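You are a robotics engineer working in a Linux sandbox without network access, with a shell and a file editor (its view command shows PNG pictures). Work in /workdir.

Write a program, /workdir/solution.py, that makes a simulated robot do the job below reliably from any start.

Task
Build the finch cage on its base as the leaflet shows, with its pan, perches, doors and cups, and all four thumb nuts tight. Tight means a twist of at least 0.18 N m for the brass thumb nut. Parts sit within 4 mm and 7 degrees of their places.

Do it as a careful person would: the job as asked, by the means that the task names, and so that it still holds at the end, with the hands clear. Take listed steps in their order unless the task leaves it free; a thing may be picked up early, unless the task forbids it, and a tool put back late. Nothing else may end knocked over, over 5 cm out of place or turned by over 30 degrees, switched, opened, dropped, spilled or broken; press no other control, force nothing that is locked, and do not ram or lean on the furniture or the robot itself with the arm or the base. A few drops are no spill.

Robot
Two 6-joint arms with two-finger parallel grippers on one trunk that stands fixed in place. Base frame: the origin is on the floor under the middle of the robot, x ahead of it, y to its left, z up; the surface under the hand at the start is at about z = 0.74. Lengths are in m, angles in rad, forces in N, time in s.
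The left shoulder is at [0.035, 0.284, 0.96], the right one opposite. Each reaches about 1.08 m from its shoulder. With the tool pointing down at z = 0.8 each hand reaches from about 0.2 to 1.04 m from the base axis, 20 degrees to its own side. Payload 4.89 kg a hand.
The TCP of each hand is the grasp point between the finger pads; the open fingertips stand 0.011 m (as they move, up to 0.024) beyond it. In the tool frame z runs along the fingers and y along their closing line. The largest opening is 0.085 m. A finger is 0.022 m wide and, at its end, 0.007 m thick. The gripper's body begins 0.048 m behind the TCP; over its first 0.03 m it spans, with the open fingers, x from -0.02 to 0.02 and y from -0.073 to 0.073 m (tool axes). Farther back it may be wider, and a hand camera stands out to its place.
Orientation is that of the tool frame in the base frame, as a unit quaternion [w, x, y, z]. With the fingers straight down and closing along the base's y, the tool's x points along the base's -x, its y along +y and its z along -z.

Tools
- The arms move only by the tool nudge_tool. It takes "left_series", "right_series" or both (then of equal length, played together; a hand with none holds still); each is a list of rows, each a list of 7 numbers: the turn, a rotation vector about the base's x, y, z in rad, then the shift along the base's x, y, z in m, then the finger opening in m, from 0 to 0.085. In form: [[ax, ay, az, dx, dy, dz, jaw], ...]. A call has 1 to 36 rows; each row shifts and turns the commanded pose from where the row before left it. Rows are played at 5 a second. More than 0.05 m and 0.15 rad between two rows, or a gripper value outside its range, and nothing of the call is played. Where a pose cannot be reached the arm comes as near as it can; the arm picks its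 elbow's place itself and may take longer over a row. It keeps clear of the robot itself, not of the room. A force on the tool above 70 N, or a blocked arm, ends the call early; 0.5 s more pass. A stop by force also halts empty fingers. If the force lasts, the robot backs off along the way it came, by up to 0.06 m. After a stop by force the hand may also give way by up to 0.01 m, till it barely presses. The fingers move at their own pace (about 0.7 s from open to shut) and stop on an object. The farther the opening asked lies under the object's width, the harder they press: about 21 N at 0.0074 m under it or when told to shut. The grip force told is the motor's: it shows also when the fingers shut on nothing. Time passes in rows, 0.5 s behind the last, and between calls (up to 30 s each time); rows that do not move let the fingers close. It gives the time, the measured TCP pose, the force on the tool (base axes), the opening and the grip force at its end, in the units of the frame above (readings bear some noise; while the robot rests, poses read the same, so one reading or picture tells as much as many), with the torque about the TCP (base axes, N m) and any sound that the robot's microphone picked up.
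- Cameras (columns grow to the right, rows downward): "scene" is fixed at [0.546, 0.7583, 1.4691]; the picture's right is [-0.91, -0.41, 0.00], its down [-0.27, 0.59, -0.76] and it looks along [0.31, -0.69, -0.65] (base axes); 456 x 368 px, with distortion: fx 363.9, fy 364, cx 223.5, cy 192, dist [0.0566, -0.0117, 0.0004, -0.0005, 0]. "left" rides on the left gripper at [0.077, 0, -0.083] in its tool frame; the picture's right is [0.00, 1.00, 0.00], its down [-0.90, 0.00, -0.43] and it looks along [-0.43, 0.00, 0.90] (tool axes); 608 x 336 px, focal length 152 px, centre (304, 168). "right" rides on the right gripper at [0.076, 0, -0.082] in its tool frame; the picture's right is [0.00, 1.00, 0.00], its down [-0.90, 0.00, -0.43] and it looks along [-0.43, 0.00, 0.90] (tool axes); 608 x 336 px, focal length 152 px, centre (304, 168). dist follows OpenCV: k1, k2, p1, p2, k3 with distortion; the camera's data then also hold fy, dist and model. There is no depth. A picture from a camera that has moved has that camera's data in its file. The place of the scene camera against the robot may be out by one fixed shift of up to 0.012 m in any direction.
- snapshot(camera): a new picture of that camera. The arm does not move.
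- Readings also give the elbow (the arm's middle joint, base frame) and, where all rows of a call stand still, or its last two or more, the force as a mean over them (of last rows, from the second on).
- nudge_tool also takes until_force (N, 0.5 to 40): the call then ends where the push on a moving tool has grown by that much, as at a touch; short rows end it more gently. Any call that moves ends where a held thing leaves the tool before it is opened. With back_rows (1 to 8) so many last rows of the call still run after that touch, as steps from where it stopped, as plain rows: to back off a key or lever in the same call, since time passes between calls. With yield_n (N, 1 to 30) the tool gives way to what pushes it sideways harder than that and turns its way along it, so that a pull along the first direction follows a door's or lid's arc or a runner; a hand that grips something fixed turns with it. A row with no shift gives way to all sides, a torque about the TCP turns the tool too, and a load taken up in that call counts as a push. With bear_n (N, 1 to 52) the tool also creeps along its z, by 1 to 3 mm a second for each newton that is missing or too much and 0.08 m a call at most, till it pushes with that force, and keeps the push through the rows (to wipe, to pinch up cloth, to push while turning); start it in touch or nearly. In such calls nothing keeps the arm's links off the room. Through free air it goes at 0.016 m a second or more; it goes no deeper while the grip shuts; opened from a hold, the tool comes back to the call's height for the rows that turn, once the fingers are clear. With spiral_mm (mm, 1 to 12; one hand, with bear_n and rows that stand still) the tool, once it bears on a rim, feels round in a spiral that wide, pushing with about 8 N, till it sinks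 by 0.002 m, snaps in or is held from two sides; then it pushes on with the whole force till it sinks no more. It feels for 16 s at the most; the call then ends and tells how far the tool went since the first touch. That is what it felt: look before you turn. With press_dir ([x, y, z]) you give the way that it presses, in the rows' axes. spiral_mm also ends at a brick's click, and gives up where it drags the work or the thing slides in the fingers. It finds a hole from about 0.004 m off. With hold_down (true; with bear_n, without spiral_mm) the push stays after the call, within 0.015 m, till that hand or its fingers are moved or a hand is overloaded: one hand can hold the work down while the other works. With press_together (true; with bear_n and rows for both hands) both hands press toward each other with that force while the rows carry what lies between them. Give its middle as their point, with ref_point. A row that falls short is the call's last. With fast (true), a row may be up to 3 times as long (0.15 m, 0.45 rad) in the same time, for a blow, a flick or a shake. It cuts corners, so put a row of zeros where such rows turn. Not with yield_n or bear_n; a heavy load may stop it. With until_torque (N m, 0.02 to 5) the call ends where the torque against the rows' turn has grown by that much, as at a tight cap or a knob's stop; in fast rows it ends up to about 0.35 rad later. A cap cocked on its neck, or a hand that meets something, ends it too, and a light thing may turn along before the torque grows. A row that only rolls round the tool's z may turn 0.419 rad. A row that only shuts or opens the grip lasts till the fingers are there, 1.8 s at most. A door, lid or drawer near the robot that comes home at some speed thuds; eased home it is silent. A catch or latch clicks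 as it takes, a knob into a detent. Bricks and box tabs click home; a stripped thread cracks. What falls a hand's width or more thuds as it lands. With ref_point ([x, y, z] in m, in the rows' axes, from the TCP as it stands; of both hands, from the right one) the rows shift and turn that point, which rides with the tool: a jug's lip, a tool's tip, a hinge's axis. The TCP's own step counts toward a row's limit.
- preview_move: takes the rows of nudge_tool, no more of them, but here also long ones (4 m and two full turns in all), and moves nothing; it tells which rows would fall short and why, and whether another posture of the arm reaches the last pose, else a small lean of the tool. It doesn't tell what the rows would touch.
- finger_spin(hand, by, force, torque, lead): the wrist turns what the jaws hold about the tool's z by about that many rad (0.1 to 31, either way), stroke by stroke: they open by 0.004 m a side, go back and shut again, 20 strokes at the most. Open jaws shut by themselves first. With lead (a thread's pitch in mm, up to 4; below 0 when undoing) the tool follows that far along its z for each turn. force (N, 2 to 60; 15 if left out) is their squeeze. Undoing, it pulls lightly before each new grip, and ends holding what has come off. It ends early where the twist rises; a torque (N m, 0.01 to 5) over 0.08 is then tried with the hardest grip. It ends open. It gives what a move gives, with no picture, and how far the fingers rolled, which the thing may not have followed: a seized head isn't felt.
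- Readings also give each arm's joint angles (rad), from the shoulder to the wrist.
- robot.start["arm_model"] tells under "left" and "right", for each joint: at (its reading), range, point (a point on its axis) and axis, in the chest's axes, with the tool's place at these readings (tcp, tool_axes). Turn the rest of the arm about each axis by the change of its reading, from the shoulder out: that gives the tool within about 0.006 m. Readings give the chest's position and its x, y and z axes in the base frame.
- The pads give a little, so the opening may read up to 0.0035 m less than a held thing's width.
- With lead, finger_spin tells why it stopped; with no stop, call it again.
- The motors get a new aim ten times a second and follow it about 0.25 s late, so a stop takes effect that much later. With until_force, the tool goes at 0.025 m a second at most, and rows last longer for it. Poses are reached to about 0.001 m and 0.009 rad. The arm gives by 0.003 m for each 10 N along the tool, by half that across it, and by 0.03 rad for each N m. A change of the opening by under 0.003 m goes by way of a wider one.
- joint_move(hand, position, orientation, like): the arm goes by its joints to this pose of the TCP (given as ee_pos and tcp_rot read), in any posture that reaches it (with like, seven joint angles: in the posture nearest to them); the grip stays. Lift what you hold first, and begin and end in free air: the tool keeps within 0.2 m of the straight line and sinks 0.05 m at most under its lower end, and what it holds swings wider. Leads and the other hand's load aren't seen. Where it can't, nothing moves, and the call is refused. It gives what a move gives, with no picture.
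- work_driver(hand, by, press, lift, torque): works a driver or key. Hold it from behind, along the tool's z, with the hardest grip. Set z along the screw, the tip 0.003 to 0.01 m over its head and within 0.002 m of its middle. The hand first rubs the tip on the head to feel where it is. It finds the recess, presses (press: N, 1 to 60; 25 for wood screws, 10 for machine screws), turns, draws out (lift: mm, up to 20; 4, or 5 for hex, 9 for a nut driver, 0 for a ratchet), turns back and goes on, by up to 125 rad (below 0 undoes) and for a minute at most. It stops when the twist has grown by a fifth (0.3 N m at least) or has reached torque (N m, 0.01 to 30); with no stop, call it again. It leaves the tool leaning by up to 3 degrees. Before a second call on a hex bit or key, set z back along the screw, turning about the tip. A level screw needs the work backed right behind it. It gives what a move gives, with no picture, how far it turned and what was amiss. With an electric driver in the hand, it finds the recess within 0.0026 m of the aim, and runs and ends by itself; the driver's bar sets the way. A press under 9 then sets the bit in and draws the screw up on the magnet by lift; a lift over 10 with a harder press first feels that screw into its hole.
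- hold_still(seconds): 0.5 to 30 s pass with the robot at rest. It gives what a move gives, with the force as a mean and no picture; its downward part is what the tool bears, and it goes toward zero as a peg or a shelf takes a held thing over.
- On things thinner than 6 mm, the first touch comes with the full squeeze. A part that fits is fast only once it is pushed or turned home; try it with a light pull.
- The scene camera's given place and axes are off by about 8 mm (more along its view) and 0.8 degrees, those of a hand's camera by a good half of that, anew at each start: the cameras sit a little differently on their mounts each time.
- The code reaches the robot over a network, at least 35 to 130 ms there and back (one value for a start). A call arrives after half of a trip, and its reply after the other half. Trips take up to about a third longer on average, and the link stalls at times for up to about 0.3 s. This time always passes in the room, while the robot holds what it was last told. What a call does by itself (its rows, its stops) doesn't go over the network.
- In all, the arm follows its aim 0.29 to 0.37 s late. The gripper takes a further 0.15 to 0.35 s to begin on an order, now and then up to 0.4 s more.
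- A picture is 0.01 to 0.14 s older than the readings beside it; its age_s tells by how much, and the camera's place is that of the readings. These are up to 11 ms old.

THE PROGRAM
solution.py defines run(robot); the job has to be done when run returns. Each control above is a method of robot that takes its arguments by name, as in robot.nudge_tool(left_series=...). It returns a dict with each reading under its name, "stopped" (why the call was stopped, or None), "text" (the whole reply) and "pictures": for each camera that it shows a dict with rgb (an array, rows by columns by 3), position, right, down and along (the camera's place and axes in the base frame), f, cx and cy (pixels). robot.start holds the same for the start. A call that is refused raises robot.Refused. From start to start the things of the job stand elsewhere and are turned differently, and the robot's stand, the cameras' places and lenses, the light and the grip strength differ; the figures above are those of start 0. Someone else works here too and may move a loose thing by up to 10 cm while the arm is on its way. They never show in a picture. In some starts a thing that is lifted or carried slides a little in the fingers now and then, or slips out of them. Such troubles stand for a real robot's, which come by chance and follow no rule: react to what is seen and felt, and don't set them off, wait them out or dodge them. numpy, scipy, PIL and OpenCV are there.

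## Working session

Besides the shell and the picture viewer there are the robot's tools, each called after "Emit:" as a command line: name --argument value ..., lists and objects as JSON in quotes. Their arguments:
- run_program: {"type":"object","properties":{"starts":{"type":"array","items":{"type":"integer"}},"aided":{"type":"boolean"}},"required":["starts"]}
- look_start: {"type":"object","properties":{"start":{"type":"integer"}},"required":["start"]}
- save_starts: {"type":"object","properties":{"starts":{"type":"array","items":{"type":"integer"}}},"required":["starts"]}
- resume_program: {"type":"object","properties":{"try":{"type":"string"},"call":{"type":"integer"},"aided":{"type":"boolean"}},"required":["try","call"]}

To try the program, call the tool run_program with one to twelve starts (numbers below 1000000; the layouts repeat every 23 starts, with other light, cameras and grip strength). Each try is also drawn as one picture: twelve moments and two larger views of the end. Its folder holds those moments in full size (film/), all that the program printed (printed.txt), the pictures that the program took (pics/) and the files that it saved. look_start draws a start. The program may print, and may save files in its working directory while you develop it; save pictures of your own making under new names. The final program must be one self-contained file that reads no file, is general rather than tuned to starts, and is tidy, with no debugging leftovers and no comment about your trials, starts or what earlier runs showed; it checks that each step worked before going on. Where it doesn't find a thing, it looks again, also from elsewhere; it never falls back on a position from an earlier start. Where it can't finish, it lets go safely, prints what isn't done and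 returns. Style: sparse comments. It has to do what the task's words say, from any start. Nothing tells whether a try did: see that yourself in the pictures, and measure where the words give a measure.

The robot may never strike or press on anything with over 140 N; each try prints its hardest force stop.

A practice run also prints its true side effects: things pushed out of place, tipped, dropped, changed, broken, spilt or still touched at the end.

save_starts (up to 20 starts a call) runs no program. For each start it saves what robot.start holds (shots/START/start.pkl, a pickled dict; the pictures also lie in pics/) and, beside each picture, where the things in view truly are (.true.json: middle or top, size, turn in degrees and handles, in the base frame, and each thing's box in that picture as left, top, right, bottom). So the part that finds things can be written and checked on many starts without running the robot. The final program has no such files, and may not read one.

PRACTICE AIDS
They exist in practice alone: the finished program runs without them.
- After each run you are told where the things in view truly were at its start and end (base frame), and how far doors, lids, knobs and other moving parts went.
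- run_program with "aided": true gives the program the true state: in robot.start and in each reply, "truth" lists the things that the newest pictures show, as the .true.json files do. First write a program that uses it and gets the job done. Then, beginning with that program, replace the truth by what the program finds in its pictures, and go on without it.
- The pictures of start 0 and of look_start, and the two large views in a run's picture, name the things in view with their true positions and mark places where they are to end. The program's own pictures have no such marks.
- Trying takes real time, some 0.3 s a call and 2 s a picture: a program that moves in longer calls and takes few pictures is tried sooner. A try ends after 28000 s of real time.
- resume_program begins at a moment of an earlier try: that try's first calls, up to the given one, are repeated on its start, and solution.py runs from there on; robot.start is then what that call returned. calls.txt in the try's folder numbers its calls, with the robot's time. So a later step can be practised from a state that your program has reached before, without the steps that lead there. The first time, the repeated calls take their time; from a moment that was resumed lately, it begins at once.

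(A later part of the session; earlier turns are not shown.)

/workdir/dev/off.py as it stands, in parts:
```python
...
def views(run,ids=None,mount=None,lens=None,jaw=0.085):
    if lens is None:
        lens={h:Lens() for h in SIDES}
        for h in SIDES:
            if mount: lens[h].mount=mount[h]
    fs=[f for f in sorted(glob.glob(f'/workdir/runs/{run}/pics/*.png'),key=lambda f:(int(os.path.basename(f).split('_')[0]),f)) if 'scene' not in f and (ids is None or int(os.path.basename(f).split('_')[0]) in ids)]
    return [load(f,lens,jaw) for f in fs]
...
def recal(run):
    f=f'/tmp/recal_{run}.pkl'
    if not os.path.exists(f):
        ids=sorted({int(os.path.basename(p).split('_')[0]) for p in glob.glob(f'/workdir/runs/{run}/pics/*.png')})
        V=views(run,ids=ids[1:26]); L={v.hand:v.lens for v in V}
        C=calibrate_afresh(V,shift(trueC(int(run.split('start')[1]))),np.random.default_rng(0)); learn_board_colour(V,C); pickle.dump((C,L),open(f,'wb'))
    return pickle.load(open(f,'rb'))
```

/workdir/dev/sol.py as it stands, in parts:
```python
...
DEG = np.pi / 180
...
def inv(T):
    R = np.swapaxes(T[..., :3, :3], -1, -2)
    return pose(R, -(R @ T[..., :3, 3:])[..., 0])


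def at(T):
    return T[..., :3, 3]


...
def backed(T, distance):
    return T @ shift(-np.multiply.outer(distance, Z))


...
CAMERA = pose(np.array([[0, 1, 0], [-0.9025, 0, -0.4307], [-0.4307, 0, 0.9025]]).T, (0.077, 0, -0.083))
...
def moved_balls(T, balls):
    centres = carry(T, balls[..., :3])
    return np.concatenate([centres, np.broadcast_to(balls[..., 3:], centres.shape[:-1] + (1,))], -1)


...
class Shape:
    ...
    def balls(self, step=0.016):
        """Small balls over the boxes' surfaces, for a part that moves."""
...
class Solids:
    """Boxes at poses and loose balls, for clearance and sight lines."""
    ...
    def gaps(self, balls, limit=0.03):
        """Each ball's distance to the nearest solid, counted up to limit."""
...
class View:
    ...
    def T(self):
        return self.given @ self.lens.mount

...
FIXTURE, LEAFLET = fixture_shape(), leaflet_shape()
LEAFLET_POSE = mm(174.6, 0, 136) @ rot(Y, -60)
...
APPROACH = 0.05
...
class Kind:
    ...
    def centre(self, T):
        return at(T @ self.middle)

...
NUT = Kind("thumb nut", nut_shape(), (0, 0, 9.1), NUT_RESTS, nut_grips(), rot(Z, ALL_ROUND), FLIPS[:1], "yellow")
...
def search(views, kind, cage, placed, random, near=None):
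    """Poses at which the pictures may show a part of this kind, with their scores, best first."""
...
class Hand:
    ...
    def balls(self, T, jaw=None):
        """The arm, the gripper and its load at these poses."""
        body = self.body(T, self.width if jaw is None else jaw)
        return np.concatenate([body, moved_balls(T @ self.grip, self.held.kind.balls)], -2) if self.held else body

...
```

```bash
cd /workdir; cat src/60_scout.py src/70_handle.py
```

```text
# ---------------------------------------------------------------- looking around

LOOKOUTS = [(760, 220, 1090, 20, 0, 0), (660, 300, 1120, 30, -15, 0), (800, 300, 1130, 25, -30, 0)]
# The left camera's places in the cage's frame, with the tool's lean, heading and roll.
TOUR = [(-220, 200, 260, 0, 0, 0), (-220, 160, 195, 55, -15, 0), (-200, 0, 215, 45, -10, 0),
        (-130, 20, 300, 10, -20, -70), (-60, 220, 270, 35, -60, -25), (-60, 130, 320, 25, -20, 75),
        (20, 290, 280, 35, 0, 0), (-20, 480, 265, 25, 0, 0), (-130, 430, 270, 5, 0, 0),
        (-235, 500, 265, 0, 0, 0), (-170, 330, 280, 0, 0, 80)]


class Scout(Rig):
    """Finds the base and keeps track of the loose parts."""

    def survey(self):
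        views = [self.snap(hand) for hand in self.hands]
        for x, y, z, *angles in LOOKOUTS:
            for hand in self.hands:
                self.go(hand, mirrored(mm(x, y, z) @ leaning(*angles), hand.side))
                views.append(self.snap(hand))
            cage, score = find_base(views, self.random)
            log("base", score, at(cage) * 1e3)  #D
            if score > LIKELY:
                break
        else:
            raise Trouble("the cage's base is not to be seen")
        self.cage = cage
        views += self.tour()
        self.cage = calibrate_afresh(views, cage, self.random)
        if agreement(views, FIXTURE, self.cage) < CERTAIN:
            self.cage = calibrate_afresh(views, find_base(views, self.random)[0], self.random)
        log("cage", at(self.cage) * 1e3, rotvec(self.cage) * 1e3, agreement(views, FIXTURE, self.cage))  #D
        learn_board_colour(views, self.cage)
        if doubtful := self.take_stock(views, KIT):
            self.take_stock(views + self.tour(0.03), doubtful)
        self.unseen = []

    def tour(self, scatter=0):
        views = []
        for hand in self.hands:
            self.park(hand.other)
            for x, y, z, *angles in TOUR:
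                tool = self.cage @ mirrored(mm(x, y, z) @ leaning(*angles) @ shift(-at(CAMERA)), hand.side)
                tools = shift(self.random.normal(0, scatter, 3) * (1, 1, 0) - np.outer(range(4), 0.03 * X)) @ tool
                free = np.isfinite(hand.strain(tools)) & (self.world(hand).gaps(hand.balls(tools)).min(1) > 0.012)
                if free.any():
                    self.go(hand, tools[free][0])
                    views.append(self.snap(hand))
        return views

    def take_stock(self, views, kinds):
        """Finds the parts of these kinds in the pictures. Gives the kinds that are left in doubt."""
        scores = {part: 0 for part in self.parts if part.kind in kinds}
        for part in scores:
            part.T = None
        for kind in kinds:
            for find in (in_racks, functools.partial(search, random=self.random)):
                missing = [part for part in scores if part.kind is kind and part.T is None]
                found = find(views, kind, self.cage, self.placed()) if missing else []
                found and log("stock", kind.name, *[show(self, kind, *f) for f in found[:KIT[kind] + 1]])  #D
                for (score, T), part in zip(found, missing):
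                    scores[part], part.T = score, T if score > LIKELY else None
        return list(dict.fromkeys(part.kind for part, score in scores.items() if score < SURE))

    def leads(self, part):
        """Yields a pose (or None) and a point at which to look for a loose part, likeliest first, and
        the score that a find there must reach."""
        kind, last = part.kind, part.T
        if last is not None:
            yield last, kind.centre(last), FAIR
            yield None, kind.centre(last), CERTAIN
        if part.fell_from is not None:
            local = carry(inv(self.cage), part.fell_from[None])
            if any(p.built and p.kind is ROOF for p in self.parts) and (abs(local[0, :2]) < (0.09, 0.125)).all():
                yield None, at(self.cage @ mm(0, 0, ROOF_TOP)) + local[0] * (0.5, 0.5, 0), CERTAIN
            yield None, ground(self.cage, local[:, :2], 10)[0], CERTAIN
        part.T = part.fell_from = None
        found = search(self.tour(0.02), kind, self.cage, self.placed(), self.random)
        log("tour", *[show(self, kind, *f) for f in found[:4]])  #D
        for needed in (CERTAIN, FAIR):
            for score, T in found[:3]:
                if score > LIKELY:
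                    yield T, kind.centre(T), needed

    def look_about(self, kind, near):
        """Pictures of the surroundings of a point, keeping above whatever may lie there."""
        self.unseen = [(np.array([[*near, 0.2, 0.2, min(1.8 * kind.size, 0.13), CLEAR]]), np.eye(4))]
        try:
            return self.look(near + at(rot(Z, range(0, 360, 30)) @ mm(100, 0, 0)), 3)
        finally:
            self.unseen = []

    def locate(self, part):
        """Finds a loose part, and finds it again there in fresh pictures, which it gives."""
        kind, placed = part.kind, self.placed(part)
        for guess, near, needed in self.leads(part):
            for least in (LIKELY, SURE, SURE):
                part.T = guess
                views = self.look_about(kind, near) if guess is None else self.look(kind.points(guess), 2)
                score, T = (0, None) if guess is None else settle(views, kind, guess, placed, 2)
                log("track", kind.name, show(self, kind, score, T))  #D
                doubtful = score < needed + 0.1 or kind in (DOOR, END, NUT) or part.misses
                floor = self.cage @ mm(0, 0, ROOF_TOP * (near[2] - self.cage[2, 3] > POST_TOP * MM))
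                found = search(views, kind, floor, placed, self.random, near) if doubtful else []
                found and log("near", *[show(self, kind, *f) for f in found[:2]])  #D
                stays = score >= needed
                for rival, U in found:
                    if rival > score + (0.15 if stays and norm(kind.centre(U) - near) > 0.025 else 0.03):
                        score, T = rival, U
                if guess is not None and T is not None and norm(kind.centre(T) - near) < 0.008:
                    if score < needed:
                        break
                    part.T = T
                    return views
                if score < least:
                    break
                guess, near, needed = T, kind.centre(T), SURE if score > needed else max(needed, SURE)
        part.T = None
        raise Trouble(f"the {kind.name} is not to be found")

    def confirm(self, hand, part, views):
        """A last look from where the hand starts for the part."""
        view, placed, shape = self.snap(hand), self.placed(part), part.kind.shape
        before = agreement(views, shape, part.T, placed)
        part.T = settle([*views, view], part.kind, part.T, placed, 1)[1]
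        visible = len(shown(view, shape, part.T, placed)) > 0.3 * len(shape.marks)
        log("confirm", before, visible, show(self, part.kind, agreement([view], shape, part.T, placed), part.T))  #D
        if visible and not part.doubted and agreement([view], shape, part.T, placed) < 0.5 * before:
            part.doubted = True
            raise Trouble(f"the {part.kind.name} may have been moved")

    def measure(self, hand, views, caution=1):
        """Updates how the part sits in the fingers. The farther it would have slid, the more evidence that takes."""
        def worth(rival):
            dist, angle = apart(rival[1] @ kind.middle, np.array([T, last]) @ kind.middle)
            stretch = np.mean(8 * dist + 0.3 * angle)
            return rival[0] - caution * (0.025 + min(stretch, 0.1 + 0.2 * stretch))

        log_measure(self, hand, views)  #D
        kind, T, last, placed = hand.held.kind, hand.T @ hand.anchor, hand.T @ hand.grip, self.placed()
        pivot = backed(hand.T, PAD * MM - fingertip(hand.width))
        rock = 0.1 if hand.hold["flat"] else 2
        snug, loose = np.array([0.3, 0.5, 0.3, rock, 0.2 + rock, rock]), np.array([2, 0.5, 2, rock, 3, rock])
        score, best = fit(views, kind, T, placed, snug, pivot, 3)
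        rivals = rival_fits(views, kind, last, placed, loose, pivot, self.random)
        if len(views) > 1 and max(score, *(s for s, _ in rivals)) < CERTAIN:
            sagged = shift(0.018 * (hand.T[2, 1] * hand.T[:3, 1] - Z)) @ last
            rivals += rival_fits(views, kind, sagged, placed, loose, pivot, self.random)
            if kind in (BACK, FRONT):  # a bracket can tip over between the pads
                tipped = rival_fits(views, kind, last, placed, np.array([2, 0.3, 2, 3, 3, 3]), pivot, self.random)
                rivals += [(s - 0.07, U) for s, U in tipped]
        rival, U = max(rivals, key=worth)
        if rival > FAIR and worth((rival, U)) > score:
            others = [view for view in views if view.lens is not hand.lens]
            if credit(others, kind, U, placed) < credit(others, kind, best, placed) + 0.03:
                sight = unit(at(pivot) - at(hand.T @ CAMERA))  # the hand's own camera cannot judge the distance
                U = shift(sight * (sight @ (at(pivot) - at(U @ inv(T) @ pivot)))) @ U
            best = U
        log("inhand", len(views), score, show_slip(pivot, T, best), "SLID" if best is U else "", rival, show_slip(pivot, T, U), show(self, kind, 0, best)[4:])  #D
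        slip = inv(pivot) @ best @ inv(T) @ pivot
        hand.grip = shift(-0.7 * at(slip) * Y) @ inv(hand.T) @ best
        if hand.hold["flat"] and norm(rotvec(slip) * (1, 0, 1)) > 3 * DEG:
            hand.firm = False

    def follow_base(self, views):
        """Notices if the work board has been shifted."""
        placed = [(p.kind.shape.boxes, p.T) for p in self.parts if p.built]
        fits = [refine(views, FIXTURE, self.cage, (2, 2, 0.02, 0.01, 0.01, 0.3), reaches, placed, self.cage)
                for reaches in ((2, 1.5), (12, 8, 5, 3, 2, 1.5))]
        before, *scores = (agreement(views, FIXTURE, T, placed) for T in (self.cage, *fits))
        log("base", before, max(scores), (at(fits[np.argmax(scores)]) - at(self.cage)) * 1e3)  #D
        cage = fits[np.argmax(scores)]
        if max(scores) > max(before + 0.2, SURE) and np.dot(apart(cage, self.cage), (1, 0.12)) > 0.0035:
            change, self.cage = cage @ inv(self.cage), cage
            for part in self.parts:
                part.T = None if part.T is None else change @ part.T

    def watch(self, hand, poses):
        """Sends the other hand to look at the held part along the closing line, out of the way of these poses."""
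        points = hand.held.kind.points(hand.T @ hand.grip)
        shunned = points.mean(0) + (hand.T @ rot(Y, range(0, 180, 45)))[:, :3, 0]
        self.aim(hand.other, points, shunned, np.array([hand.T, *poses]))

    def snap_both(self):
        return [self.snap(hand) for hand in self.hands]


# ---------------------------------------------------------------- handling

SQUEEZE, RELEASE = 0.012, 0.011
RELAY_COST, FAR_SEAT_COST = 5, 0.8
MEETING_POINTS = np.array([(-185, 0, 130), (-175, 0, 210), (-160, 0, 300)]) * MM
MEETING_TURNS = leaning(*grid((10, 35, 60, 85, 105), range(-120, 31, 25), range(0, 360, 30)).T)


def stages_to_take(T, grips):
    return [(T, grips["opening"]), (T, grips["width"]), (backed(T, APPROACH / 2), grips["opening"]),
            (backed(T, APPROACH), grips["opening"])]


def stages_to_leave(T, width):
    return [(T, width), *[(backed(T, share * APPROACH), width + RELEASE) for share in (0, 0.5, 1)]]


def shyness(T, misses):
    """A cost on poses that are like those that have failed."""
    gaps = [apart(T, miss) for miss in misses]
    return sum(1.5 * np.exp(-dist / 0.02 - angle / 0.5) for dist, angle in gaps)


class Handler(Scout):
    """Gets a part into a hand in such a way that it can be built in."""

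    def target(self, seat):
        return self.cage @ seat.T @ shift(seat.proud * Z)

    def berths(self, hand, part, seat, tools, widths, reserve=1):
        """The cost of building the part in, for each tool pose on it and each of its twins."""
        T, width, R = self.target(seat) @ part.kind.twins @ tools[:, None], widths[:, None], self.cage[:3, :3]
        stages = stages_to_leave(T, width) + [(shift(R @ seat.hover) @ T, width)]
        stages += [(shift(-run * R @ seat.way) @ T, width) for run in np.arange(seat.run + 0.004, 0.01, -0.03)]
        if part.kind is NUT:
            stages += [(about(at(self.target(seat)), rot(Z, -angle)) @ T, width + RELEASE) for angle in (30, 60)]
        return hand.effort(stages, self.world(hand, part, other_at=hand.other.rest), reserve)

    def building_costs(self, part, seats):
        """For each hand, the cost of building the part in with each of its grips."""
        grips = part.kind.grips
        firm = grips[grips["firm"]]
        costs = {hand: np.full(len(grips), np.inf) for hand in self.hands}
        for hand in self.hands:
            costs[hand][grips["firm"]] = np.min([self.berths(hand, part, seat, firm["held"], firm["width"]).min(1)
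                                                 + FAR_SEAT_COST * k for k, seat in enumerate(seats)], 0)
        return costs

    def meetings(self, giver, part, hold, width, wishes):
        """Yields ways for the other hand to take the part: the giver's pose, a grip and a twin."""
        kind, taker = part.kind, giver.other
        grips = kind.grips
        straight = apart(grips["tool"], grips["held"])[1] < 0.01
        index, twin = np.nonzero(np.outer(straight & np.isfinite(wishes), np.ones(len(kind.twins))))
        cost = (wishes + grips["cost"] + shyness(grips["tool"], part.fumbles))[index]
        tools = hold @ kind.twins[twin] @ grips["tool"][index]
        if not len(index):
            return
        fingers = Solids([], [gripper_balls(T, jaw) for T, jaw in stages_to_leave(np.eye(4), width)[:3]])
        room = np.min([fingers.gaps(gripper_balls(T, jaws)).min(1) for T, jaws in stages_to_take(tools, grips[index])], 0)
        cost = np.where(room > 0.0035, cost + 0.012 / np.maximum(room, 0.0035), np.inf)
        world = Solids([(boxes + 0.009 * np.r_[0, 0, 0, 1, 1, 1, 0], T) for boxes, T in self.placed(part)])
        places = shift(carry(self.cage, MEETING_POINTS))[:, None] @ mirrored(MEETING_TURNS, giver.side)
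        places = np.array([giver.T, *places.reshape(-1, 4, 4) @ shift(-kind.centre(hold))])
        ease = giver.effort(stages_to_leave(places, width)[1::2], world) + 3 * places[:, 2, 3]
        ease[world.gaps(moved_balls(places @ hold, thinned(kind.balls, 50))).min(1) < 0.016] = np.inf
        ease[0] += -1 if giver.held and cdist(at(places[:1]), at(places[1:])).min() < 0.005 else np.inf
        places, ease = places[np.isfinite(ease)], ease[np.isfinite(ease)]
        for batch in np.array_split(np.argsort(cost)[:min(np.isfinite(cost).sum(), 90)], 3):
            goals = places @ tools[batch, None]
            total = cost[batch, None] + ease + taker.strain(goals) + 2 * shyness(goals, part.misses)
            for row in np.argsort(total.min(1, initial=np.inf)):
                k, best = batch[row], np.argsort(total[row])[:20]
                stages = stages_to_take(places[best] @ tools[k], grips[index[k]])
                fits = np.isfinite(total[row, best] + taker.effort(stages, world))
                for place in places[best[fits]]:
                    if arms_apart(giver, place, taker, place @ tools[k]):
                        yield place, grips[index[k]], kind.twins[twin[k]]
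                        break

    def relay(self, giver, part, hold, width, costs, passes):
        """The first of so many hand-overs that end in a grip fit for building, or None."""
        if passes == 1:
            return next(self.meetings(giver, part, hold, width, costs[giver.other]), None)
        ways = self.meetings(giver, part, hold, width, self.random.uniform(0, 0.5, len(part.kind.grips)))
        for place, grip, twin in itertools.islice(ways, 8):
            if self.relay(giver.other, part, inv(grip["held"]), grip["width"], costs, 1):
                return place, grip, twin
        return None

    def plan_pick(self, part, costs, reserve):
        """The cost, hand, grip and twin with which to pick a loose part up, or None."""
        grips, options = part.kind.grips, []
        T = part.T @ part.kind.twins @ grips["tool"][:, None]
        stages = stages_to_take(T, grips[:, None]) + [(shift(0.04 * Z) @ T, grips["width"][:, None])]
        toll = grips["cost"][:, None] + 20 * (part.kind is POST) * norm((at(T) - part.kind.centre(part.T))[..., :2])
        toll += shyness(T, part.misses)
        for hand in self.hands:
            cost = hand.effort(stages, self.world(hand, part, other_at=hand.other.rest), reserve) + toll
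            total = cost.min(1) + np.minimum(costs[hand], RELAY_COST)
            options += [(total[k], hand, k, cost[k].argmin()) for k in np.flatnonzero(np.isfinite(total))]
        options.sort(key=lambda option: option[0])
        for passes, count in ((1, 8), (2, 3), (0, 0)):  # last resort: lay it down better
            for rank, (cost, hand, k, twin) in enumerate(options):
                if np.isfinite(costs[hand][k]) or not passes or rank < count and self.relay(
                        hand, part, inv(grips[k]["held"]), grips[k]["width"], costs, passes):
                    return cost, hand, grips[k], part.kind.twins[twin]
        return None

    def close_on(self, hand, part, tool, grip):
        """From just before it, takes hold of the part; backs off if that fails."""
        start = hand.T
        self.feel(hand, tool, 4, 0.005)
        if apart(hand.T, tool)[0] < 0.003:
            self.set_jaw(hand, grip["width"] - SQUEEZE)
            leeway = 0.004 + 0.03 * apart(grip["tool"], grip["held"])[1]
            if feels_like(hand.width, grip["width"]) and hand.width < grip["width"] + leeway:
                off = inv(hand.T) @ tool
                hand.held, hand.hold, hand.firm = part, grip, grip["firm"]
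                hand.grip = hand.anchor = twist(np.r_[at(off) * (1, 0, 1), rotvec(off) * Y]) @ inv(grip["held"])
                return
            self.set_jaw(hand, grip["opening"])
        self.slide(hand, start, 0.01)
        raise Trouble(f"the fingers did not get hold of the {part.kind.name}")

    def let_go(self, hand):
        hand.held = None
        self.set_jaw(hand, hand.width + RELEASE)
        self.slide(hand, backed(hand.T, APPROACH), 0.012)

    def pick_up(self, seats):
        loose = [part for part in self.parts if part.kind is seats[0].kind and not part.built]
        part = min(loose, key=lambda p: (p.fell_from is None, p.T is None, len(p.misses) // 2,
                                         0 if p.T is None else norm(at(p.T) - at(self.target(seats[0])))))
        views = self.locate(part)
        seats.sort(key=lambda seat: norm(at(part.T) - at(self.target(seat))))
        costs = self.building_costs(part, seats)
        plan = self.plan_pick(part, costs, 1) or self.plan_pick(part, costs, 0.3)
        if plan is None:
            part.misses += [np.eye(4)] * 2
            raise Trouble(f"no hand can get at the {part.kind.name}")
        _, hand, grip, twin = plan
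        log("pick", part.kind.name, hand.name, plan[0], show_grip(self, grip, part.T @ twin))  #D
        self.park(hand.other)
        with part.attempt(part.T @ twin @ grip["tool"], grip):
            self.go(hand, backed(part.T @ twin @ grip["tool"], APPROACH), grip["opening"])
            self.confirm(hand, part, views)
            self.close_on(hand, part, part.T @ twin @ grip["tool"], grip)
        self.lift(hand)
        return hand

    def lift(self, hand):
        """Raises the held part till it is free, but not into anything above it."""
        lifts = shift(np.arange(0.04, 0.19, 0.005)[:, None] * Z) @ hand.T
        gaps = self.world(hand).gaps(hand.balls(lifts), 0.012)
        passable = np.isfinite(hand.strain(lifts)) & (gaps > np.minimum(np.maximum.accumulate(gaps) - 0.005, 0.001)).all(1)
        log("lift", np.cumprod(passable).sum(), gaps.min(1)[::2] * 1e3)  #D
        self.slide(hand, lifts[np.where(np.cumprod(passable), gaps.min(1), -1).argmax()], 0.008)

    def hand_over(self, giver, seats):
        part, taker = giver.held, giver.other
        costs = self.building_costs(part, seats)
        for attempt in range(3):
            plan = (self.relay(giver, part, giver.grip, giver.width, costs, 1)
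                    or self.relay(giver, part, giver.grip, giver.width, costs, 2))
            if plan is None:
                self.set_down(giver)
                raise Trouble(f"the {part.kind.name} could not be passed on")
            place, grip, twin = plan
            log("meet", at(inv(self.cage) @ place) * 1e3, place[:3, 2], show_grip(self, grip, place @ giver.grip @ twin))  #D
            if attempt and np.allclose(place, giver.T):
                break
            self.park(taker)
            with part.attempt(place @ giver.grip @ twin @ grip["tool"], grip):
                self.go(giver, place)
            self.watch(giver, [])
            views = self.snap_both()
            self.measure(giver, views)
        with part.attempt(giver.T @ giver.grip @ twin @ grip["tool"], grip):
            self.go(taker, backed(giver.T @ giver.grip @ twin @ grip["tool"], APPROACH), grip["opening"])
            self.measure(giver, [*views, self.snap(taker)])
            self.close_on(taker, part, giver.T @ giver.grip @ twin @ grip["tool"], grip)
        self.let_go(giver)
        self.park(giver)
        return taker

    def set_down(self, hand, anyhow=True):
        """Lays the held part on a free patch of the work board or, failing that and if it must, where it is."""
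        self.travel(hand.other, hand.other.rest)
        part, world = hand.held, self.world(hand)
        xy = self.random.uniform((-0.21, -0.4), (0.1, 0.4), (1500, 2))
        spots = part.kind.resting(self.cage, xy, self.random, part.kind.rests)
        spots = spots @ self.random.choice(part.kind.lookalikes, len(xy)) @ self.random.choice(part.kind.twins, len(xy))
        lowest = carry(inv(self.cage) @ spots, part.kind.balls[:, :3])[..., 2].min(1)
        tools = shift((0.003 - lowest)[:, None] * Z) @ spots @ inv(hand.grip)
        above = shift(0.035 * Z) @ tools
        cost = hand.effort(stages_to_leave(tools, hand.width) + [(above, hand.width)], world)
        cost += 30 * part.kind.centre(tools @ hand.grip)[:, 2] - spots[:, 2, 2] + 3 * norm(xy - MEETING_POINTS[0, :2])
        cost[world.gaps(moved_balls(above @ hand.grip, part.kind.balls), 0.04).min(1) < 0.033] = np.inf
        if not (any(np.isfinite(cost[k]) and self.travel(hand, above[k]) for k in np.argsort(cost)[:4]) or anyhow):
            return
        self.feel(hand, shift(-0.3 * Z) @ hand.T, 3, 0.005)
        part.T, part.fell_from = None, part.kind.centre(hand.T @ hand.grip)
        self.let_go(hand)


def arms_apart(one, T, other, U):
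    a, b = (h.body(backed(V, np.array([0, APPROACH])), 0.05) for h, V in ((one, T), (other, U)))
    pairs = ((a[:, -len(ARM_RADII):], b), (b[:, -len(ARM_RADII):], a))
    return all(Solids([], body).gaps(arm).min() > 0.018 for arm, body in pairs)
```

```bash
cd /workdir; cat src/80_build.py; cat dev/harness.py; cat dev/build.py
```

```text
# ---------------------------------------------------------------- building

PITCH = 0.001
TWISTS = (0.3, 0.21)  # N m: what a nut is tightened to, and what will do if the pads slip before that
SWEEP_STEP = 8


class Builder(Handler):
    def __init__(self, robot):
        super().__init__(robot)
        self.steps = leaflet()
        self.seats = sum(self.steps, [])
        self.doubtful = []

    def build(self):
        for step in self.steps:
            patience = 8 + 2 * len(step)
            while seats := [seat for seat in step if not seat.done]:
                checkpoint(self, seats)  #D
                try:
                    self.add(seats)
                except Trouble as trouble:
                    log("TROUBLE", trouble)  #D
                    patience -= 1
                    if not patience:
                        raise
                    print(f"Trying again: {trouble}.")

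    def add(self, seats):
        """Fills one of these seats."""
        seat = next((seat for seat in seats if seat.part), None)
        if seat is None:
            hand = next((hand for hand in self.hands if hand.held), None) or self.pick_up(seats)
            for _ in range(3):
                costs = [self.berths(hand, hand.held, seat, inv(hand.grip)[None], np.array([hand.width]), 0.3)[0]
                         for seat in seats]
                if hand.firm and np.isfinite(costs).any():
                    break
                hand = self.hand_over(hand, seats)
            else:
                raise Trouble(f"no good grip on the {hand.held.kind.name}")
            k, twin = np.unravel_index(np.argmin(costs + FAR_SEAT_COST * np.arange(len(seats))[:, None]), np.shape(costs))
            seat = seats[k]
            self.put_in(hand, seat, seat.kind.twins[twin])
        if seat.thread:
            if not (self.tighten(seat) and self.in_place(seat)):
                self.doubtful.append(seat)
        elif not self.in_place(seat):
            seat.vacate()
            raise Trouble(f"the {seat.name} is not in its place")
        seat.done = True

    def put_in(self, hand, seat, twin):
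        def home():
            return self.target(seat) @ twin @ inv(hand.grip)

        part, R = hand.held, self.cage[:3, :3]
        log("put", seat.name, hand.name, "tool z", home()[:3, 2], "x", home()[:3, 0])  #D
        self.park(hand.other)
        self.go(hand, shift(R @ seat.hover) @ home())
        try:
            if not seat.thread:
                self.watch(hand, [home(), backed(home(), APPROACH), shift(-seat.run / 2 * R @ seat.way) @ home()])
            self.take_measure(hand, seat, home)
            seat.felt = (self.start_thread if seat.thread else self.feel_in)(hand, seat, home)
        except Trouble:
            if hand.held or seat.thread:
                raise
            seat.felt = False  # it has slipped here, perhaps into its place
        if hand.held and not seat.felt:
            self.slide(hand, shift(R @ seat.hover) @ home())
            self.set_down(hand, anyhow=False)
            raise Trouble(f"the {seat.name} would not go in")
        part.T, part.built, part.fell_from, seat.part = self.target(seat), True, None, part
        self.let_go(hand)

    def take_measure(self, hand, seat, home, caution=1):
        views = [self.snap(hand)] if seat.thread else self.snap_both()
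        self.measure(hand, views, caution)
        self.follow_base(views)
        tool = inv(self.target(seat)) @ home()
        if not hand.firm or np.isinf(self.berths(hand, hand.held, seat, tool[None], np.array([hand.width]), 0)[0, 0]):
            self.feel(hand, shift(0.015 * Z) @ hand.T, 6, 0.005)
            raise Trouble(f"the {seat.kind.name} has shifted in the fingers")

    def caught(self, hand, steps):
        """Whether the held part is stopped before the end of each of these steps."""
        return all(self.feel(hand, T, 3, 0.001) for T in shift(steps) @ hand.T)

    def feel_in(self, hand, seat, home):
        """Feels for the seat's mouth and slides the part home. Tells whether it got there."""
        R = self.cage[:3, :3]
        way = R @ seat.way
        across = np.array([np.cross(way, R[:, 1]), R[:, 1]])

        def to_go():
            return (at(home()) - at(hand.T)) @ way

        def push(goal, force, step):
            return self.feel(hand, goal, force, step) or hand.force @ way < -2

        short = 0.004
        for k, aside in enumerate(seat.probes @ across):
            mouth = shift(aside - (seat.run + 0.004) * way) @ home()
            blocked = self.feel(hand, mouth, 3, 0.005)
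            astray = norm(across @ (at(hand.T) - at(mouth)))
            if blocked and seat.kind is DOOR:  # it has met the front, and the channels lie just before that
                mouth = shift(R[:, 0] * ((at(hand.T) - at(mouth)) @ R[:, 0] - 0.0012)) @ mouth
                self.slide(hand, mouth, yield_n=30)
            elif not blocked and astray > 0.4 * seat.slop:
                self.slide(hand, mouth, yield_n=30)
            self.feel(hand, shift((seat.catch + 0.007) * way) @ mouth, 4 if seat.kind is POST else 2.5, 0.0013)
            log("probe", k, (seat.run - to_go()) * 1e3, show(self, seat.kind, 0, hand.T @ hand.grip)[4:])  #D
            if seat.run - to_go() > seat.catch:
                beyond = shift(aside / 2 + 0.002 * way) @ home()
                bottomed = push(beyond, 4, 0.005)
                if to_go() > 0.0015:
                    bottomed = push(beyond, 8, 0.005)
                bottomed = bottomed or push(shift(0.009 * way) @ beyond, 2, 0.0013)
                log("left", to_go() * 1e3, bottomed)  #D
                if bottomed and to_go() < short:
                    return True
                short += 0.02 if seat.kind is POST else 0.004
            self.slide(hand, shift(min(to_go() - seat.run - 0.005, -0.003) * way) @ hand.T, 0.01, yield_n=30)
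            if k % 5 == 3 or seat.kind.size > 0.06 or astray > 0.003:
                if seat.kind is DOOR:
                    self.slide(hand, shift(R @ seat.hover) @ home())
                self.take_measure(hand, seat, home, caution=0.85**k)
        return False

    def start_thread(self, hand, seat, home):
        """Feels a nut onto its stud and gives it a first turn. Tells whether it runs."""
        wiggle = np.outer(both(0.002), X)
        for width in (5, 8):
            self.feel(hand, shift((seat.run + 0.007) * Z) @ home(), 3, 0.005)
            self.feel(hand, shift(-0.002 * Z) @ home(), 2, 0.002)
            log("touch", (at(hand.T) - at(home())) * 1e3)  #D
            caught = hand.T[2, 3] < home()[2, 3] + 0.0015 and self.caught(hand, wiggle)
            if not caught:
                self.play(hand, [hand.T] * 2, bear_n=4, spiral_mm=width, press_dir=[0, 0, -1])
                log("spiral", (at(hand.T) - at(home())) * 1e3)  #D
            if caught or self.caught(hand, wiggle):
                start = hand.T
                if not self.play(hand, self.sweep(hand, seat, start[None], True)[1:12], until_torque=TWISTS[-1]):
                    return True
                self.slide(hand, start)
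            self.feel(hand, shift(0.01 * Z) @ hand.T, 6)
            self.take_measure(hand, seat, home)
        return False

    def in_place(self, seat):
        """Whether the part sits in its place; looks from nearer by if the first look leaves a doubt."""
        part, kind, target = seat.part, seat.kind, self.target(seat)
        placed, middle = self.placed(part), shift(kind.centre(target))
        needed = FAIR if kind is DOOR else SURE if kind in (BACK, FRONT) else CERTAIN
        for again in (False, True):
            views = self.look(kind.points(target), 2) if again else self.snap_both()
            score, T = fit(views, kind, target, placed, kind.play, middle, 3)
            if kind is POST:  # it could stand beside its rod
                rivals = rival_fits(views, kind, target, placed, kind.play * (2, 2, 2, 1, 1, 1), middle, self.random)
                T = max([(score + 0.11, T), *rivals], key=lambda rival: rival[0])[1]
            log("check", seat.name, score, (kind.centre(T) - kind.centre(target)) * 1e3, rotvec(T @ inv(target)) / DEG, show(self, kind, 0, target)[4:])  #D
            if score > needed - 0.1 * (again and seat.felt) and norm(kind.centre(T) - at(middle)) < 0.004:
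                return True
        return False

    def sweep(self, hand, seat, tools, from_here=False):
        """The longest clockwise swing about the nut's stud that one of these tool poses allows."""
        T = about(at(self.target(seat)), rot(Z, -np.arange(0, 360, SWEEP_STEP))) @ tools[:, None]
        opening = NUT_WIDTH + RELEASE
        world = self.world(hand, seat.part, other_at=hand.other.rest)
        free = hand.effort([(T, opening), (shift(0.02 * Z) @ T, opening)], world) < 2.5
        joints = solve_arm(hand.side, T)[0]
        joined = free & np.roll(free, -1, 1) & (abs(np.roll(joints, -1, 1) - joints).max(-1) < 0.45)
        steps = sum(np.cumprod([np.roll(joined, -k, 1) for k in range(T.shape[1] - 1)], 0))
        k, first = (0, 0) if from_here else np.unravel_index(steps.argmax(), steps.shape)
        return np.roll(T[k], -first, 0)[:max(steps[k, first], 2) + 1]

    def tighten(self, seat):
        """Runs the nut down its stud stroke by stroke, then twists it. Tells whether it is tight."""
        def raised(poses, by=0):
            return shift(np.multiply.outer(np.maximum(seat.proud + by, 0), Z)) @ poses

        tools = self.cage @ seat.T @ mm(0, 0, 1.5) @ nut_grips()[0]["tool"][::2]
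        sweep, hand = max(((self.sweep(h, seat, tools), h) for h in self.hands), key=lambda s: len(s[0]))
        sink = np.arange(len(sweep)) * SWEEP_STEP / 360 * PITCH
        log("sweep", hand.name, len(sweep), sweep[0, :3, 2])  #D
        self.park(hand.other)
        self.go(hand, raised(sweep[0], 0.022), NUT_WIDTH + RELEASE)
        self.feel(hand, raised(sweep[0]), 4, 0.005)
        try:
            while seat.proud > -2 * PITCH:
                self.set_jaw(hand, NUT_WIDTH - SQUEEZE)
                if not feels_like(hand.width, NUT_WIDTH):
                    seat.vacate()
                    raise Trouble(f"the {seat.name} has come off its stud")
                snug = self.play(hand, raised(sweep, -sink)[:0:-3][::-1], fast=True, until_torque=TWISTS[-1])
                reached = apart(sweep, hand.T)[1].argmin()
                seat.proud -= max(sink[reached], 0.2 * PITCH)
                self.play(hand, [hand.T, *raised(sweep[:reached + 1:3][::-1])], NUT_WIDTH + RELEASE, fast=True)
                if (snug or seat.proud < 0) and self.twist_tight(hand, raised(sweep[0]), at(seat.part.T)):
                    log("tight at", seat.proud * 1e3)  #D
                    seat.proud = 0
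                    seat.part.T = self.target(seat)
                    return True
            return False
        finally:
            self.set_jaw(hand, NUT_WIDTH + RELEASE)
            self.slide(hand, shift(0.025 * Z) @ hand.T, 0.012)

    def twist_tight(self, hand, start, stud):
        for torque in TWISTS:
            self.slide(hand, start, yield_n=30)
            self.set_jaw(hand, NUT_WIDTH - SQUEEZE)
            stopped = self.play(hand, about(stud, rot(Z, -np.arange(2, 41, 2))) @ hand.T, until_torque=torque)
            log("twist", torque, stopped, apart(start, hand.T)[1] / DEG, hand.torque * 100)  #D
            self.set_jaw(hand, NUT_WIDTH + RELEASE)
            if stopped:
                return True
        self.slide(hand, start)
        return False

    def withdraw(self):
        for hand in sorted(self.hands, key=lambda hand: hand.held is None):
            try:
                if hand.held:
                    self.set_down(hand)
                self.park(hand)
            except Trouble as trouble:
                print(f"While withdrawing: {trouble}.")


def run(robot):
    builder = Builder(robot)
    try:
        builder.survey()
        builder.build()
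    except Trouble as trouble:
        print(f"Giving up: {trouble}.")
    builder.withdraw()
    missing = [seat.name for seat in builder.seats if not seat.done or seat in builder.doubtful]
    print("Not done: " + ", ".join(missing) + "." if missing else "The cage is built and its nuts are tight.")
# development wrapper: logging, checkpoints, resume
import build,sol,pickle,glob,time,os,traceback
from sol import *
cv2.setNumThreads(1)
F=None; NOW=[0.0]; CALLS=[0]; QUIET=False
def fmt(a):
    if isinstance(a,(float,np.floating)): return f'{a:.2f}'
    if isinstance(a,np.ndarray): return fmt(float(a)) if a.ndim==0 else '['+' '.join(f'{v:.1f}' for v in a.ravel())+']'
    return str(a)
def log(*a): print(f'{CALLS[0]}',*map(fmt,a),file=F,flush=True)
def log_move(s,h,path,rep,opt):
    if QUIET: return
    C=s.cage if s.cage is not None else np.eye(4)
    extra=[l[:160] for l in rep.get('text','').split('\n') if l and not l.startswith(('hardest','left_','right_','chest','time_s','left joints','right joints','stopped','head pan'))]
    st=rep['stopped']; st='' if not st else 'F!' if 'force on the tool changed' in st else 'T!' if 'torque grew' in st else 'STOP '+st[15:100]
    log('  mv',f"{NOW[0]:.0f}s",h.name[0],len(path)-1,''.join(k[0]+k[-5:][0]+str(v) for k,v in opt.items() if k!='yield_n'),at(inv(C)@h.T)*1e3,'e',(at(h.T)-at(path[-1]))*1e3,apart(h.T,path[-1])[1]/DEG,'F',h.force,f'w{h.width*1e3:.1f}',st,*['NOTE '+e for e in extra])
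    if h.held and TRUTH:
        D=[t for t in TRUTH if h.held.kind.name.split()[0] in t['name'].split() and t.get('centre')]; m=boxmid(h.held.kind,h.T@h.grip)
        if D:
            c=carry(inv(h.T),np.array([min(D,key=lambda t:norm(m-t['centre']))['centre']]))[0]*1e3; k=(id(h.held),h.name)
            if INH.get('k')==k and 2.2<norm(c-INH['c'])<40: log('MOVED in hand',c-INH['c'],'down is',-h.T[2,:3]); INH['c']=c
            if INH.get('k')!=k and norm(carry(h.T,c[None]*MM)[0]-m)<.02 and len(path)>3: INH.update(k=k,c=c)
    if h.held and not INH.get('f') : INH['f']=1; log('gripforce',rep[h.name+'_gripper_force'])
TRUTH=[]; INH={}
def boxmid(kind,T):
    B=kind.shape.boxes; return carry(T,((B[:,:3]-B[:,3:6]).min(0)+(B[:,:3]+B[:,3:6]).max(0))[None]/2)[0]
def err(kind,T):
    D=[boxmid(kind,T)-t['centre'] for t in TRUTH if kind.name.split()[0] in t['name'].split() and t.get('centre')]
    return 'E'+str((min(D,key=norm)*1e3).round().astype(int).tolist()) if D else ''
def show_slip(pivot,T,U):
    D=inv(pivot)@U@inv(T)@pivot; return fmt(np.r_[at(D)*1e3,rotvec(D)/DEG])
def log_measure(s,h,views):
    if not QUIET: pickle.dump(dict(call=CALLS[0],hand=h.name,T=h.T,width=h.width,views=[(v.call,v.balls) for v in views],state=state(s),truth=list(TRUTH)),open('meas.pkl','ab'))
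_snap=Rig.snap
def snap(s,h):
    v=_snap(s,h); v.call=CALLS[0]; return v
Rig.snap=snap
def show(s,kind,score,T): return '-' if T is None else f"{score:.2f}{(kind.centre(inv(s.cage)@T)*1e3).round().astype(int).tolist()}t{np.arccos(min(1,T[2,2]))/DEG:.0f}{err(kind,T)}".replace(' ','')
def show_grip(s,g,T): return f"at{fmt(at(g['held'])*1e3)} z{fmt(g['held'][:3,2])} skew{apart(g['tool'],g['held'])[1]/DEG:.0f} open{g['opening']*1e3:.0f} world z{fmt((T@g['tool'])[:3,2])} x{fmt((T@g['tool'])[:3,0])}"
class Enough(BaseException): pass
UNTIL=[None]; LIMIT=[1e9]; DONE=[-1]; GUARD=[130]
def state(b):
    P=b.parts; ix=lambda p: None if p is None else P.index(p)
    return dict(calls=CALLS[0],cage=b.cage,parts=[{k:v for k,v in vars(p).items() if k!='kind'} for p in P],seats=[(ix(s.part),s.done,s.proud) for s in b.seats],
        hands=[(h.jaw,h.lens.mount,h.lens.board,ix(h.held),h.grip,h.hold,h.anchor) for h in b.hands])
def restore(b,d):
    P=b.parts; b.cage=d['cage']; b.unseen=[]; CALLS[0]=d['calls']
    for p,v in zip(P,d['parts']): vars(p).update(v)
    for s,(i,done,proud) in zip(b.seats,d['seats']): s.part=None if i is None else P[i]; s.done=done; s.proud=proud; s.felt=True
    for h,v in zip(b.hands,d['hands']): h.jaw,h.lens.mount,h.lens.board,i,h.grip,h.hold,h.anchor=v; h.held=None if i is None else P[i]; h.firm=h.hold is not None and h.hold['firm']
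CK={}
def key(b): return (round(NOW[0],1),*np.r_[at(b.hands[0].T),at(b.hands[1].T)].round(3))
def checkpoint(b,seats):
    log('==',seats[0].name,f'{NOW[0]:.0f}s cpu{time.process_time():.0f}',time.strftime('%H:%M'))
    if not QUIET:
        CK[CALLS[0]]=(key(b),state(b)); pickle.dump(CK,open('ck.pkl','wb'))
    if sum(s.done for s in b.seats)>DONE[0] and not QUIET: DONE[0]=sum(s.done for s in b.seats); LIMIT[0]=CALLS[0]+GUARD[0]+90*(seats[0].kind is NUT)
    if UNTIL[0] and UNTIL[0] in seats[0].name: raise Enough
for n in ('log','log_measure','show_slip','log_move','show','show_grip','checkpoint'): setattr(sol,n,globals()[n])
class Spy:
    def __init__(s,r): s.r=r; s.start=dict(r.start); s.Refused=r.Refused
    def __getattr__(s,n):
        def call(**kw):
            CALLS[0]+=1; rep=getattr(s.r,n)(**kw); NOW[0]=rep.get('time_s',NOW[0])
            if CALLS[0]>LIMIT[0]: log('GUARD'); raise Enough
            if rep.get('truth'): TRUTH[:]=rep['truth']; print(CALLS[0],[(t['name'],t.get('centre'),t.get('yaw'),t.get('tilt')) for t in rep['truth']],file=open('truth.txt','a'))
            return rep
        return call
def shorten(b,quick):
    tighten=b.tighten
    def short(seat):
        play=b.play
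        if quick==1 and sum(s.done for s in b.seats if s.thread)==3: return tighten(seat)
        n=[0]
        def p(*a,**k):
            r=play(*a,**k)
            if k.get('fast') and k.get('until_torque'): n[0]+=1; return n[0]>1
            return r
        b.play=p; b.twist_tight=lambda *a: True
        try: tighten(seat)
        finally: b.play=play; del b.twist_tight
        seat.proud=.0052; seat.part.T=b.target(seat); return True
    b.tighten=short
def butter(b,names):
    # practice only: opens the fingers during a carry, to exercise the recovery
    names=list(names); play=b.play; r=np.random.default_rng(len(os.getcwd())+int(os.getcwd().split('start')[-1]))
    def p(h,path,jaws=None,**k):
        n=[n for n in names if h.held and n in h.held.kind.name and not h.other.held and not k and jaws is not None and len(path)>6]
        if not n or getattr(h.held,'dropped',0): return play(h,path,jaws,**k)
        names.remove(n[0]); h.held.dropped=1; i=int(r.uniform(.15,.6)*len(path)); j=h.jaw; LIMIT[0]+=80
        log('DROP',n[0],i,len(path)); play(h,path[:i+2],[j]*i+[h.width+.012]*2)
        return play(h,[h.T],j)
    b.play=p
def onward(b):
    for step in list(b.steps):
        b.steps=[step]
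        try: b.build()
        except (Trouble,Enough) as t:
            log('GIVEUP',t); LIMIT[0]=CALLS[0]+GUARD[0]
            if step[0].kind in (POST,BACK,FRONT,ROOF) or UNTIL[0] and UNTIL[0] in step[0].name: raise
            b.withdraw()
def run(robot,until=None,resume=None,then=None,guard=130,quick=False,drops=None):
    global F
    F=open('log.txt','w'); UNTIL[0]=until; GUARD[0]=guard; robot=Spy(robot)
    if resume and 'left_ee_pos' not in robot.start: robot.start=robot.hold_still(seconds=0.5); extra=1
    else: extra=0
    b=Builder(robot)
    if quick: shorten(b,quick)
    if drops: butter(b,drops[int(os.getcwd().split('start')[-1])].split()); then=then or onward
    try:
        try:
            if resume: restore(b,pickle.load(open(f'/workdir/runs/{resume[0]}/ck.pkl','rb'))[resume[1]][1]); CALLS[0]+=extra
            else: b.survey()
            if then: then(b)
            else: b.build()
        except Trouble as t: log('GIVEUP',t)
        b.withdraw()
    except Enough: pass
    except Exception: log('CRASH',traceback.format_exc())
    import resource
    log('END',f'{NOW[0]:.0f}s cpu{time.process_time():.0f} mem{resource.getrusage(0).ru_maxrss//1024}','missing',[s.name for s in b.seats if not s.done][:2])
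import glob,sys,os,re
os.environ.setdefault('OMP_NUM_THREADS','1');os.environ.setdefault('OPENBLAS_NUM_THREADS','1')
src=''.join(open(f).read() for f in sorted(glob.glob('/workdir/src/[0-9]*.py')))
if src!=open('/workdir/dev/sol.py').read():
    open(f'/workdir/dev/sol.{os.getpid()}','w').write(src); os.replace(f'/workdir/dev/sol.{os.getpid()}','/workdir/dev/sol.py')
if __name__=='__main__' and 'final' in sys.argv:
    open('/workdir/solution.py','w').write(''.join(l for l in src.splitlines(True) if not l.rstrip().endswith('#D')))
if __name__=='__main__' and 'dev' in sys.argv:
    open('/workdir/solution.py','w').write("import sys; sys.path.insert(0,'/workdir/dev')\nimport harness\ndef run(robot): harness.run(robot,"+' '.join(sys.argv[2:])+")\n")
```

```bash
cd /workdir/dev; grep -n "def nut_shape" -A 14 ../src/40_parts.py; grep -n "def recal" -A 25 off.py; ls -t /tmp/*.py | head -3; cat $(ls -t /tmp/*.py | head -1)
```

```text
173:def nut_shape():
174-    s = Shape(3)
175-    s.circle(14 * Z, 12.7)
176-    s.circle(4.2 * Z, 12.7, -Z)
177-    s.bar(4.2 * Z, 14 * Z, 12.7)
178-    s.group = TELLTALE
179-    s.circle(14 * Z, 2.6, wall=-1, weight=1.5, count=8)
180-    s.circle(0 * Z, 3, -Z, wall=-1, count=8)
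181-    s.circle(0 * Z, 7, -Z, count=12)
182-    s.bar(0 * Z, 4.2 * Z, 7)
183-    s.paint(11, 5)
184-    s.paint(11, 13)
185-    s.solid(both(5), both(5), (0, 4.2))
186-    for hx, hy in ((12.3, 5), (9.4, 9.4), (5, 12.3)):
187-        s.solid(both(hx), both(hy), (4.2, 14))
109:def recal(run):
110-    f=f'/tmp/recal_{run}.pkl'
111-    if not os.path.exists(f):
112-        ids=sorted({int(os.path.basename(p).split('_')[0]) for p in glob.glob(f'/workdir/runs/{run}/pics/*.png')})
113-        V=views(run,ids=ids[1:26]); L={v.hand:v.lens for v in V}
114-        C=calibrate_afresh(V,shift(trueC(int(run.split('start')[1]))),np.random.default_rng(0)); learn_board_colour(V,C); pickle.dump((C,L),open(f,'wb'))
115-    return pickle.load(open(f,'rb'))
/tmp/dcol.py
/tmp/t1.py
/tmp/e.py
import sys; sys.path.insert(0,'/workdir/dev')
from tchk import *
import sol
oh=sol.hue
for run in sys.argv[1:]:
    run=os.path.basename(run); c=calls(run)
    for m in records(run):
        if len(m['views'])<2: continue
        b=Builder(R0)
        try: harness.restore(b,m['state'])
        except Exception as e: break
        h=[h for h in b.hands if h.name==m['hand']][0]; h.T,h.width,h.firm=m['T'],m['width'],True; k=h.held.kind
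        if k is not DOOR or h.width>.02: continue
        V=recviews(run,m,c); g=h.grip; o=[]; A=h.T@h.anchor
        for f in (oh,lambda v,k,T: np.ones(T.shape[:-2])):
            sol.hue=f; h.grip=g; b.random=np.random.default_rng(1); b.measure(h,V); U=h.T@h.grip; o.append(((boxmid(k,U)-true_mid(k,U,m['truth']))*1e3).round()); o.append(round(apart(U,A)[1]/DEG))
        print(run,m['call'],'hue',[round(float(oh([v],k,A)),2) for v in V],'anchor',((boxmid(k,A)-true_mid(k,A,m['truth']))*1e3).round(),*o,flush=True)
```

```bash
cd /workdir/dev; sed -n 1,40p off.py; cat > /tmp/nt.py <<'E'
import sys; sys.path.insert(0,'/workdir/dev')
from off import *
import sol
run='028_start98'
C,L=recal(run)
placed=[(FIXTURE.boxes,C),(LEAFLET.boxes,C@LEAFLET_POSE)]
for ids in [(735,737,739),(774,776,778),(706,708,710),(652,654,656)]:
    V=views(run,ids=list(ids))
    for v in V: v.lens=L[v.hand]
    # where the views look at
    A=sum(np.eye(3)-np.outer(v.T[:3,2],v.T[:3,2]) for v in V); 
    v=V[-1]; tool=v.T@inv(CAMERA); near=at(backed(tool,-APPROACH))
    for seed in range(3):
        f=search(V[:2],NUT,C,placed,np.random.default_rng(seed),near)
        print(ids,[(round(s,2),(NUT.centre(inv(C)@T)*1e3).round(1).tolist(),round(np.arccos(T[2,2])/DEG),(Solids(placed).gaps(moved_balls(T,NUT.balls),.05).min()*1e3).round(1)) for s,T in f[:1]])
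print(NUT.size,len(NUT.balls),NUT.balls[:,3].max())
E
time python3 /tmp/nt.py
```

```text
# offline helpers
import build,json,glob,os,sys,time,pickle
from sol import *
cv2.setNumThreads(1)
np.set_printoptions(precision=2,suppress=True,linewidth=200)
def loadpic(f):
    d=json.load(open(f[:-4]+'.json'));d['rgb']=cv2.imread(f)[...,::-1].copy();return d
def load(f,lens,jaw=0.085):
    d=loadpic(f);h='left' if 'left' in os.path.basename(f) else 'right'
    tool=pose(np.array([d[k] for k in ('right','down','along')]).T,d['position'])@inv(CAMERA);v=View(d,lens[h],gripper_balls(tool,jaw));v.hand=h;v.tool=tool;v.name=os.path.basename(f).split('_')[0];return v
def views(run,ids=None,mount=None,lens=None,jaw=0.085):
    if lens is None:
        lens={h:Lens() for h in SIDES}
        for h in SIDES:
            if mount: lens[h].mount=mount[h]
    fs=[f for f in sorted(glob.glob(f'/workdir/runs/{run}/pics/*.png'),key=lambda f:(int(os.path.basename(f).split('_')[0]),f)) if 'scene' not in f and (ids is None or int(os.path.basename(f).split('_')[0]) in ids)]
    return [load(f,lens,jaw) for f in fs]
def draw(v,items,s=3,placed=(),crop=None,gain=1,pad=15):
    im=cv2.resize(v.rgb[...,::-1],None,fx=s,fy=s,interpolation=cv2.INTER_CUBIC);U=[]
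    if gain!=1: im=(255*(im/255.)**(1/gain)).astype(np.uint8)
    for k,(sh,T) in enumerate(items):
        m=shown(v,sh,T,placed)
        if not len(m):continue
        uv=trace(v,m,inv(v.T)@T)[0];U.append(uv)
        for u in uv: cv2.circle(im,tuple(((u+.5)*s*4-2).round().astype(int).tolist()),4,[(0,255,0),(255,0,255),(255,255,0)][k%3],-1,cv2.LINE_AA,2)
    if crop=='auto':
        if not U: return im[:10,:10]
        U=np.vstack(U);crop=[*np.maximum(U.min(0)-pad,0),*(U.max(0)+pad)]
    if crop is not None: x0,y0,x1,y1=[int(c*s) for c in crop];im=im[y0:y1,x0:x1]
    im=im[::-1,::-1].copy();cv2.putText(im,str(getattr(v,'name','')),(3,14),0,0.5,(0,255,255),1);return im
def save(rows,f='/tmp/a.png'):
    def pad(i,h,w): return cv2.copyMakeBorder(i,0,h-i.shape[0],0,w-i.shape[1],0)
    rows=[np.hstack([pad(i,max(j.shape[0] for j in r),i.shape[1]+4) for i in r]) for r in rows]
    cv2.imwrite(f,np.vstack([pad(r,r.shape[0]+4,max(j.shape[1] for j in rows)) for r in rows]))
def flow(ims,f='/tmp/a.png',W=1850):
    rows=[[]]
    for i in ims:
        if rows[-1] and sum(j.shape[1] for j in rows[-1])+i.shape[1]>W: rows.append([])
        rows[-1].append(i)
    save(rows,f)Traceback (most recent call last):
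  File "/tmp/nt.py", line 2, in <module>
    from off import *
  File "/workdir/dev/off.py", line 3, in <module>
    from sol import *
  File "/workdir/dev/sol.py", line 12, in <module>
    from scipy.sparse.csgraph import dijkstra
    from ._base import *
    from ._sputils import (asmatrix, check_reshape_kwargs, check_shape,
                           get_sum_dtype, isdense, isscalarlike, _todata,
                           matrix, validateaxis, getdtype, is_pydata_spmatrix)
    from scipy._lib._util import np_long, np_ulong
    from scipy._lib._array_api import (Array, array_namespace, is_lazy_array,
                                       is_numpy, is_marray, xp_result_device,
                                       xp_size, xp_result_type)
    from scipy._lib.array_api_compat import (
    ...<11 lines>...
    )
    from numpy import *  # noqa: F403  # pyright: ignore[reportWildcardImportFromLibrary]
    ^^^^^^^^^^^^^^^^^^^
  File "<frozen importlib._bootstrap>", line 1418, in _handle_fromlist
  File "<frozen importlib._bootstrap>", line 1420, in _handle_fromlist
    import numpy.testing as testing
    from ._private import extbuild
    import pathlib
    from ._local import *
    import ntpath
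  File "<frozen importlib._bootstrap>", line 1360, in _find_and_load
  File "<frozen importlib._bootstrap>", line 1331, in _find_and_load_unlocked
  File "<frozen importlib._bootstrap>", line 935, in _load_unlocked
  File "<frozen importlib._bootstrap>", line 1176, in exec_module
  File "<frozen ntpath>", line 172, in <module>
  File "/tmp/nt.py", line 5, in <module>
    C,L=recal(run)
        ^^^^^
NameError: name 'recal' is not defined. Did you mean: 'eval'?

real	0m0.357s
user	0m0.333s
sys	0m0.024s
```

```bash
cd /workdir/dev; mv /tmp/nt.py /tmp/nuttest.py; rm -rf /tmp/__pycache__; time python3 /tmp/nuttest.py 2>&1 | tail -20
```

```text
Traceback (most recent call last):
  File "/tmp/nuttest.py", line 12, in <module>
    v=V[-1]; tool=v.T@inv(CAMERA); near=at(backed(tool,-APPROACH))
      ~^^^^
IndexError: list index out of range
real	0m1.264s
user	0m1.123s
sys	0m0.139s
```

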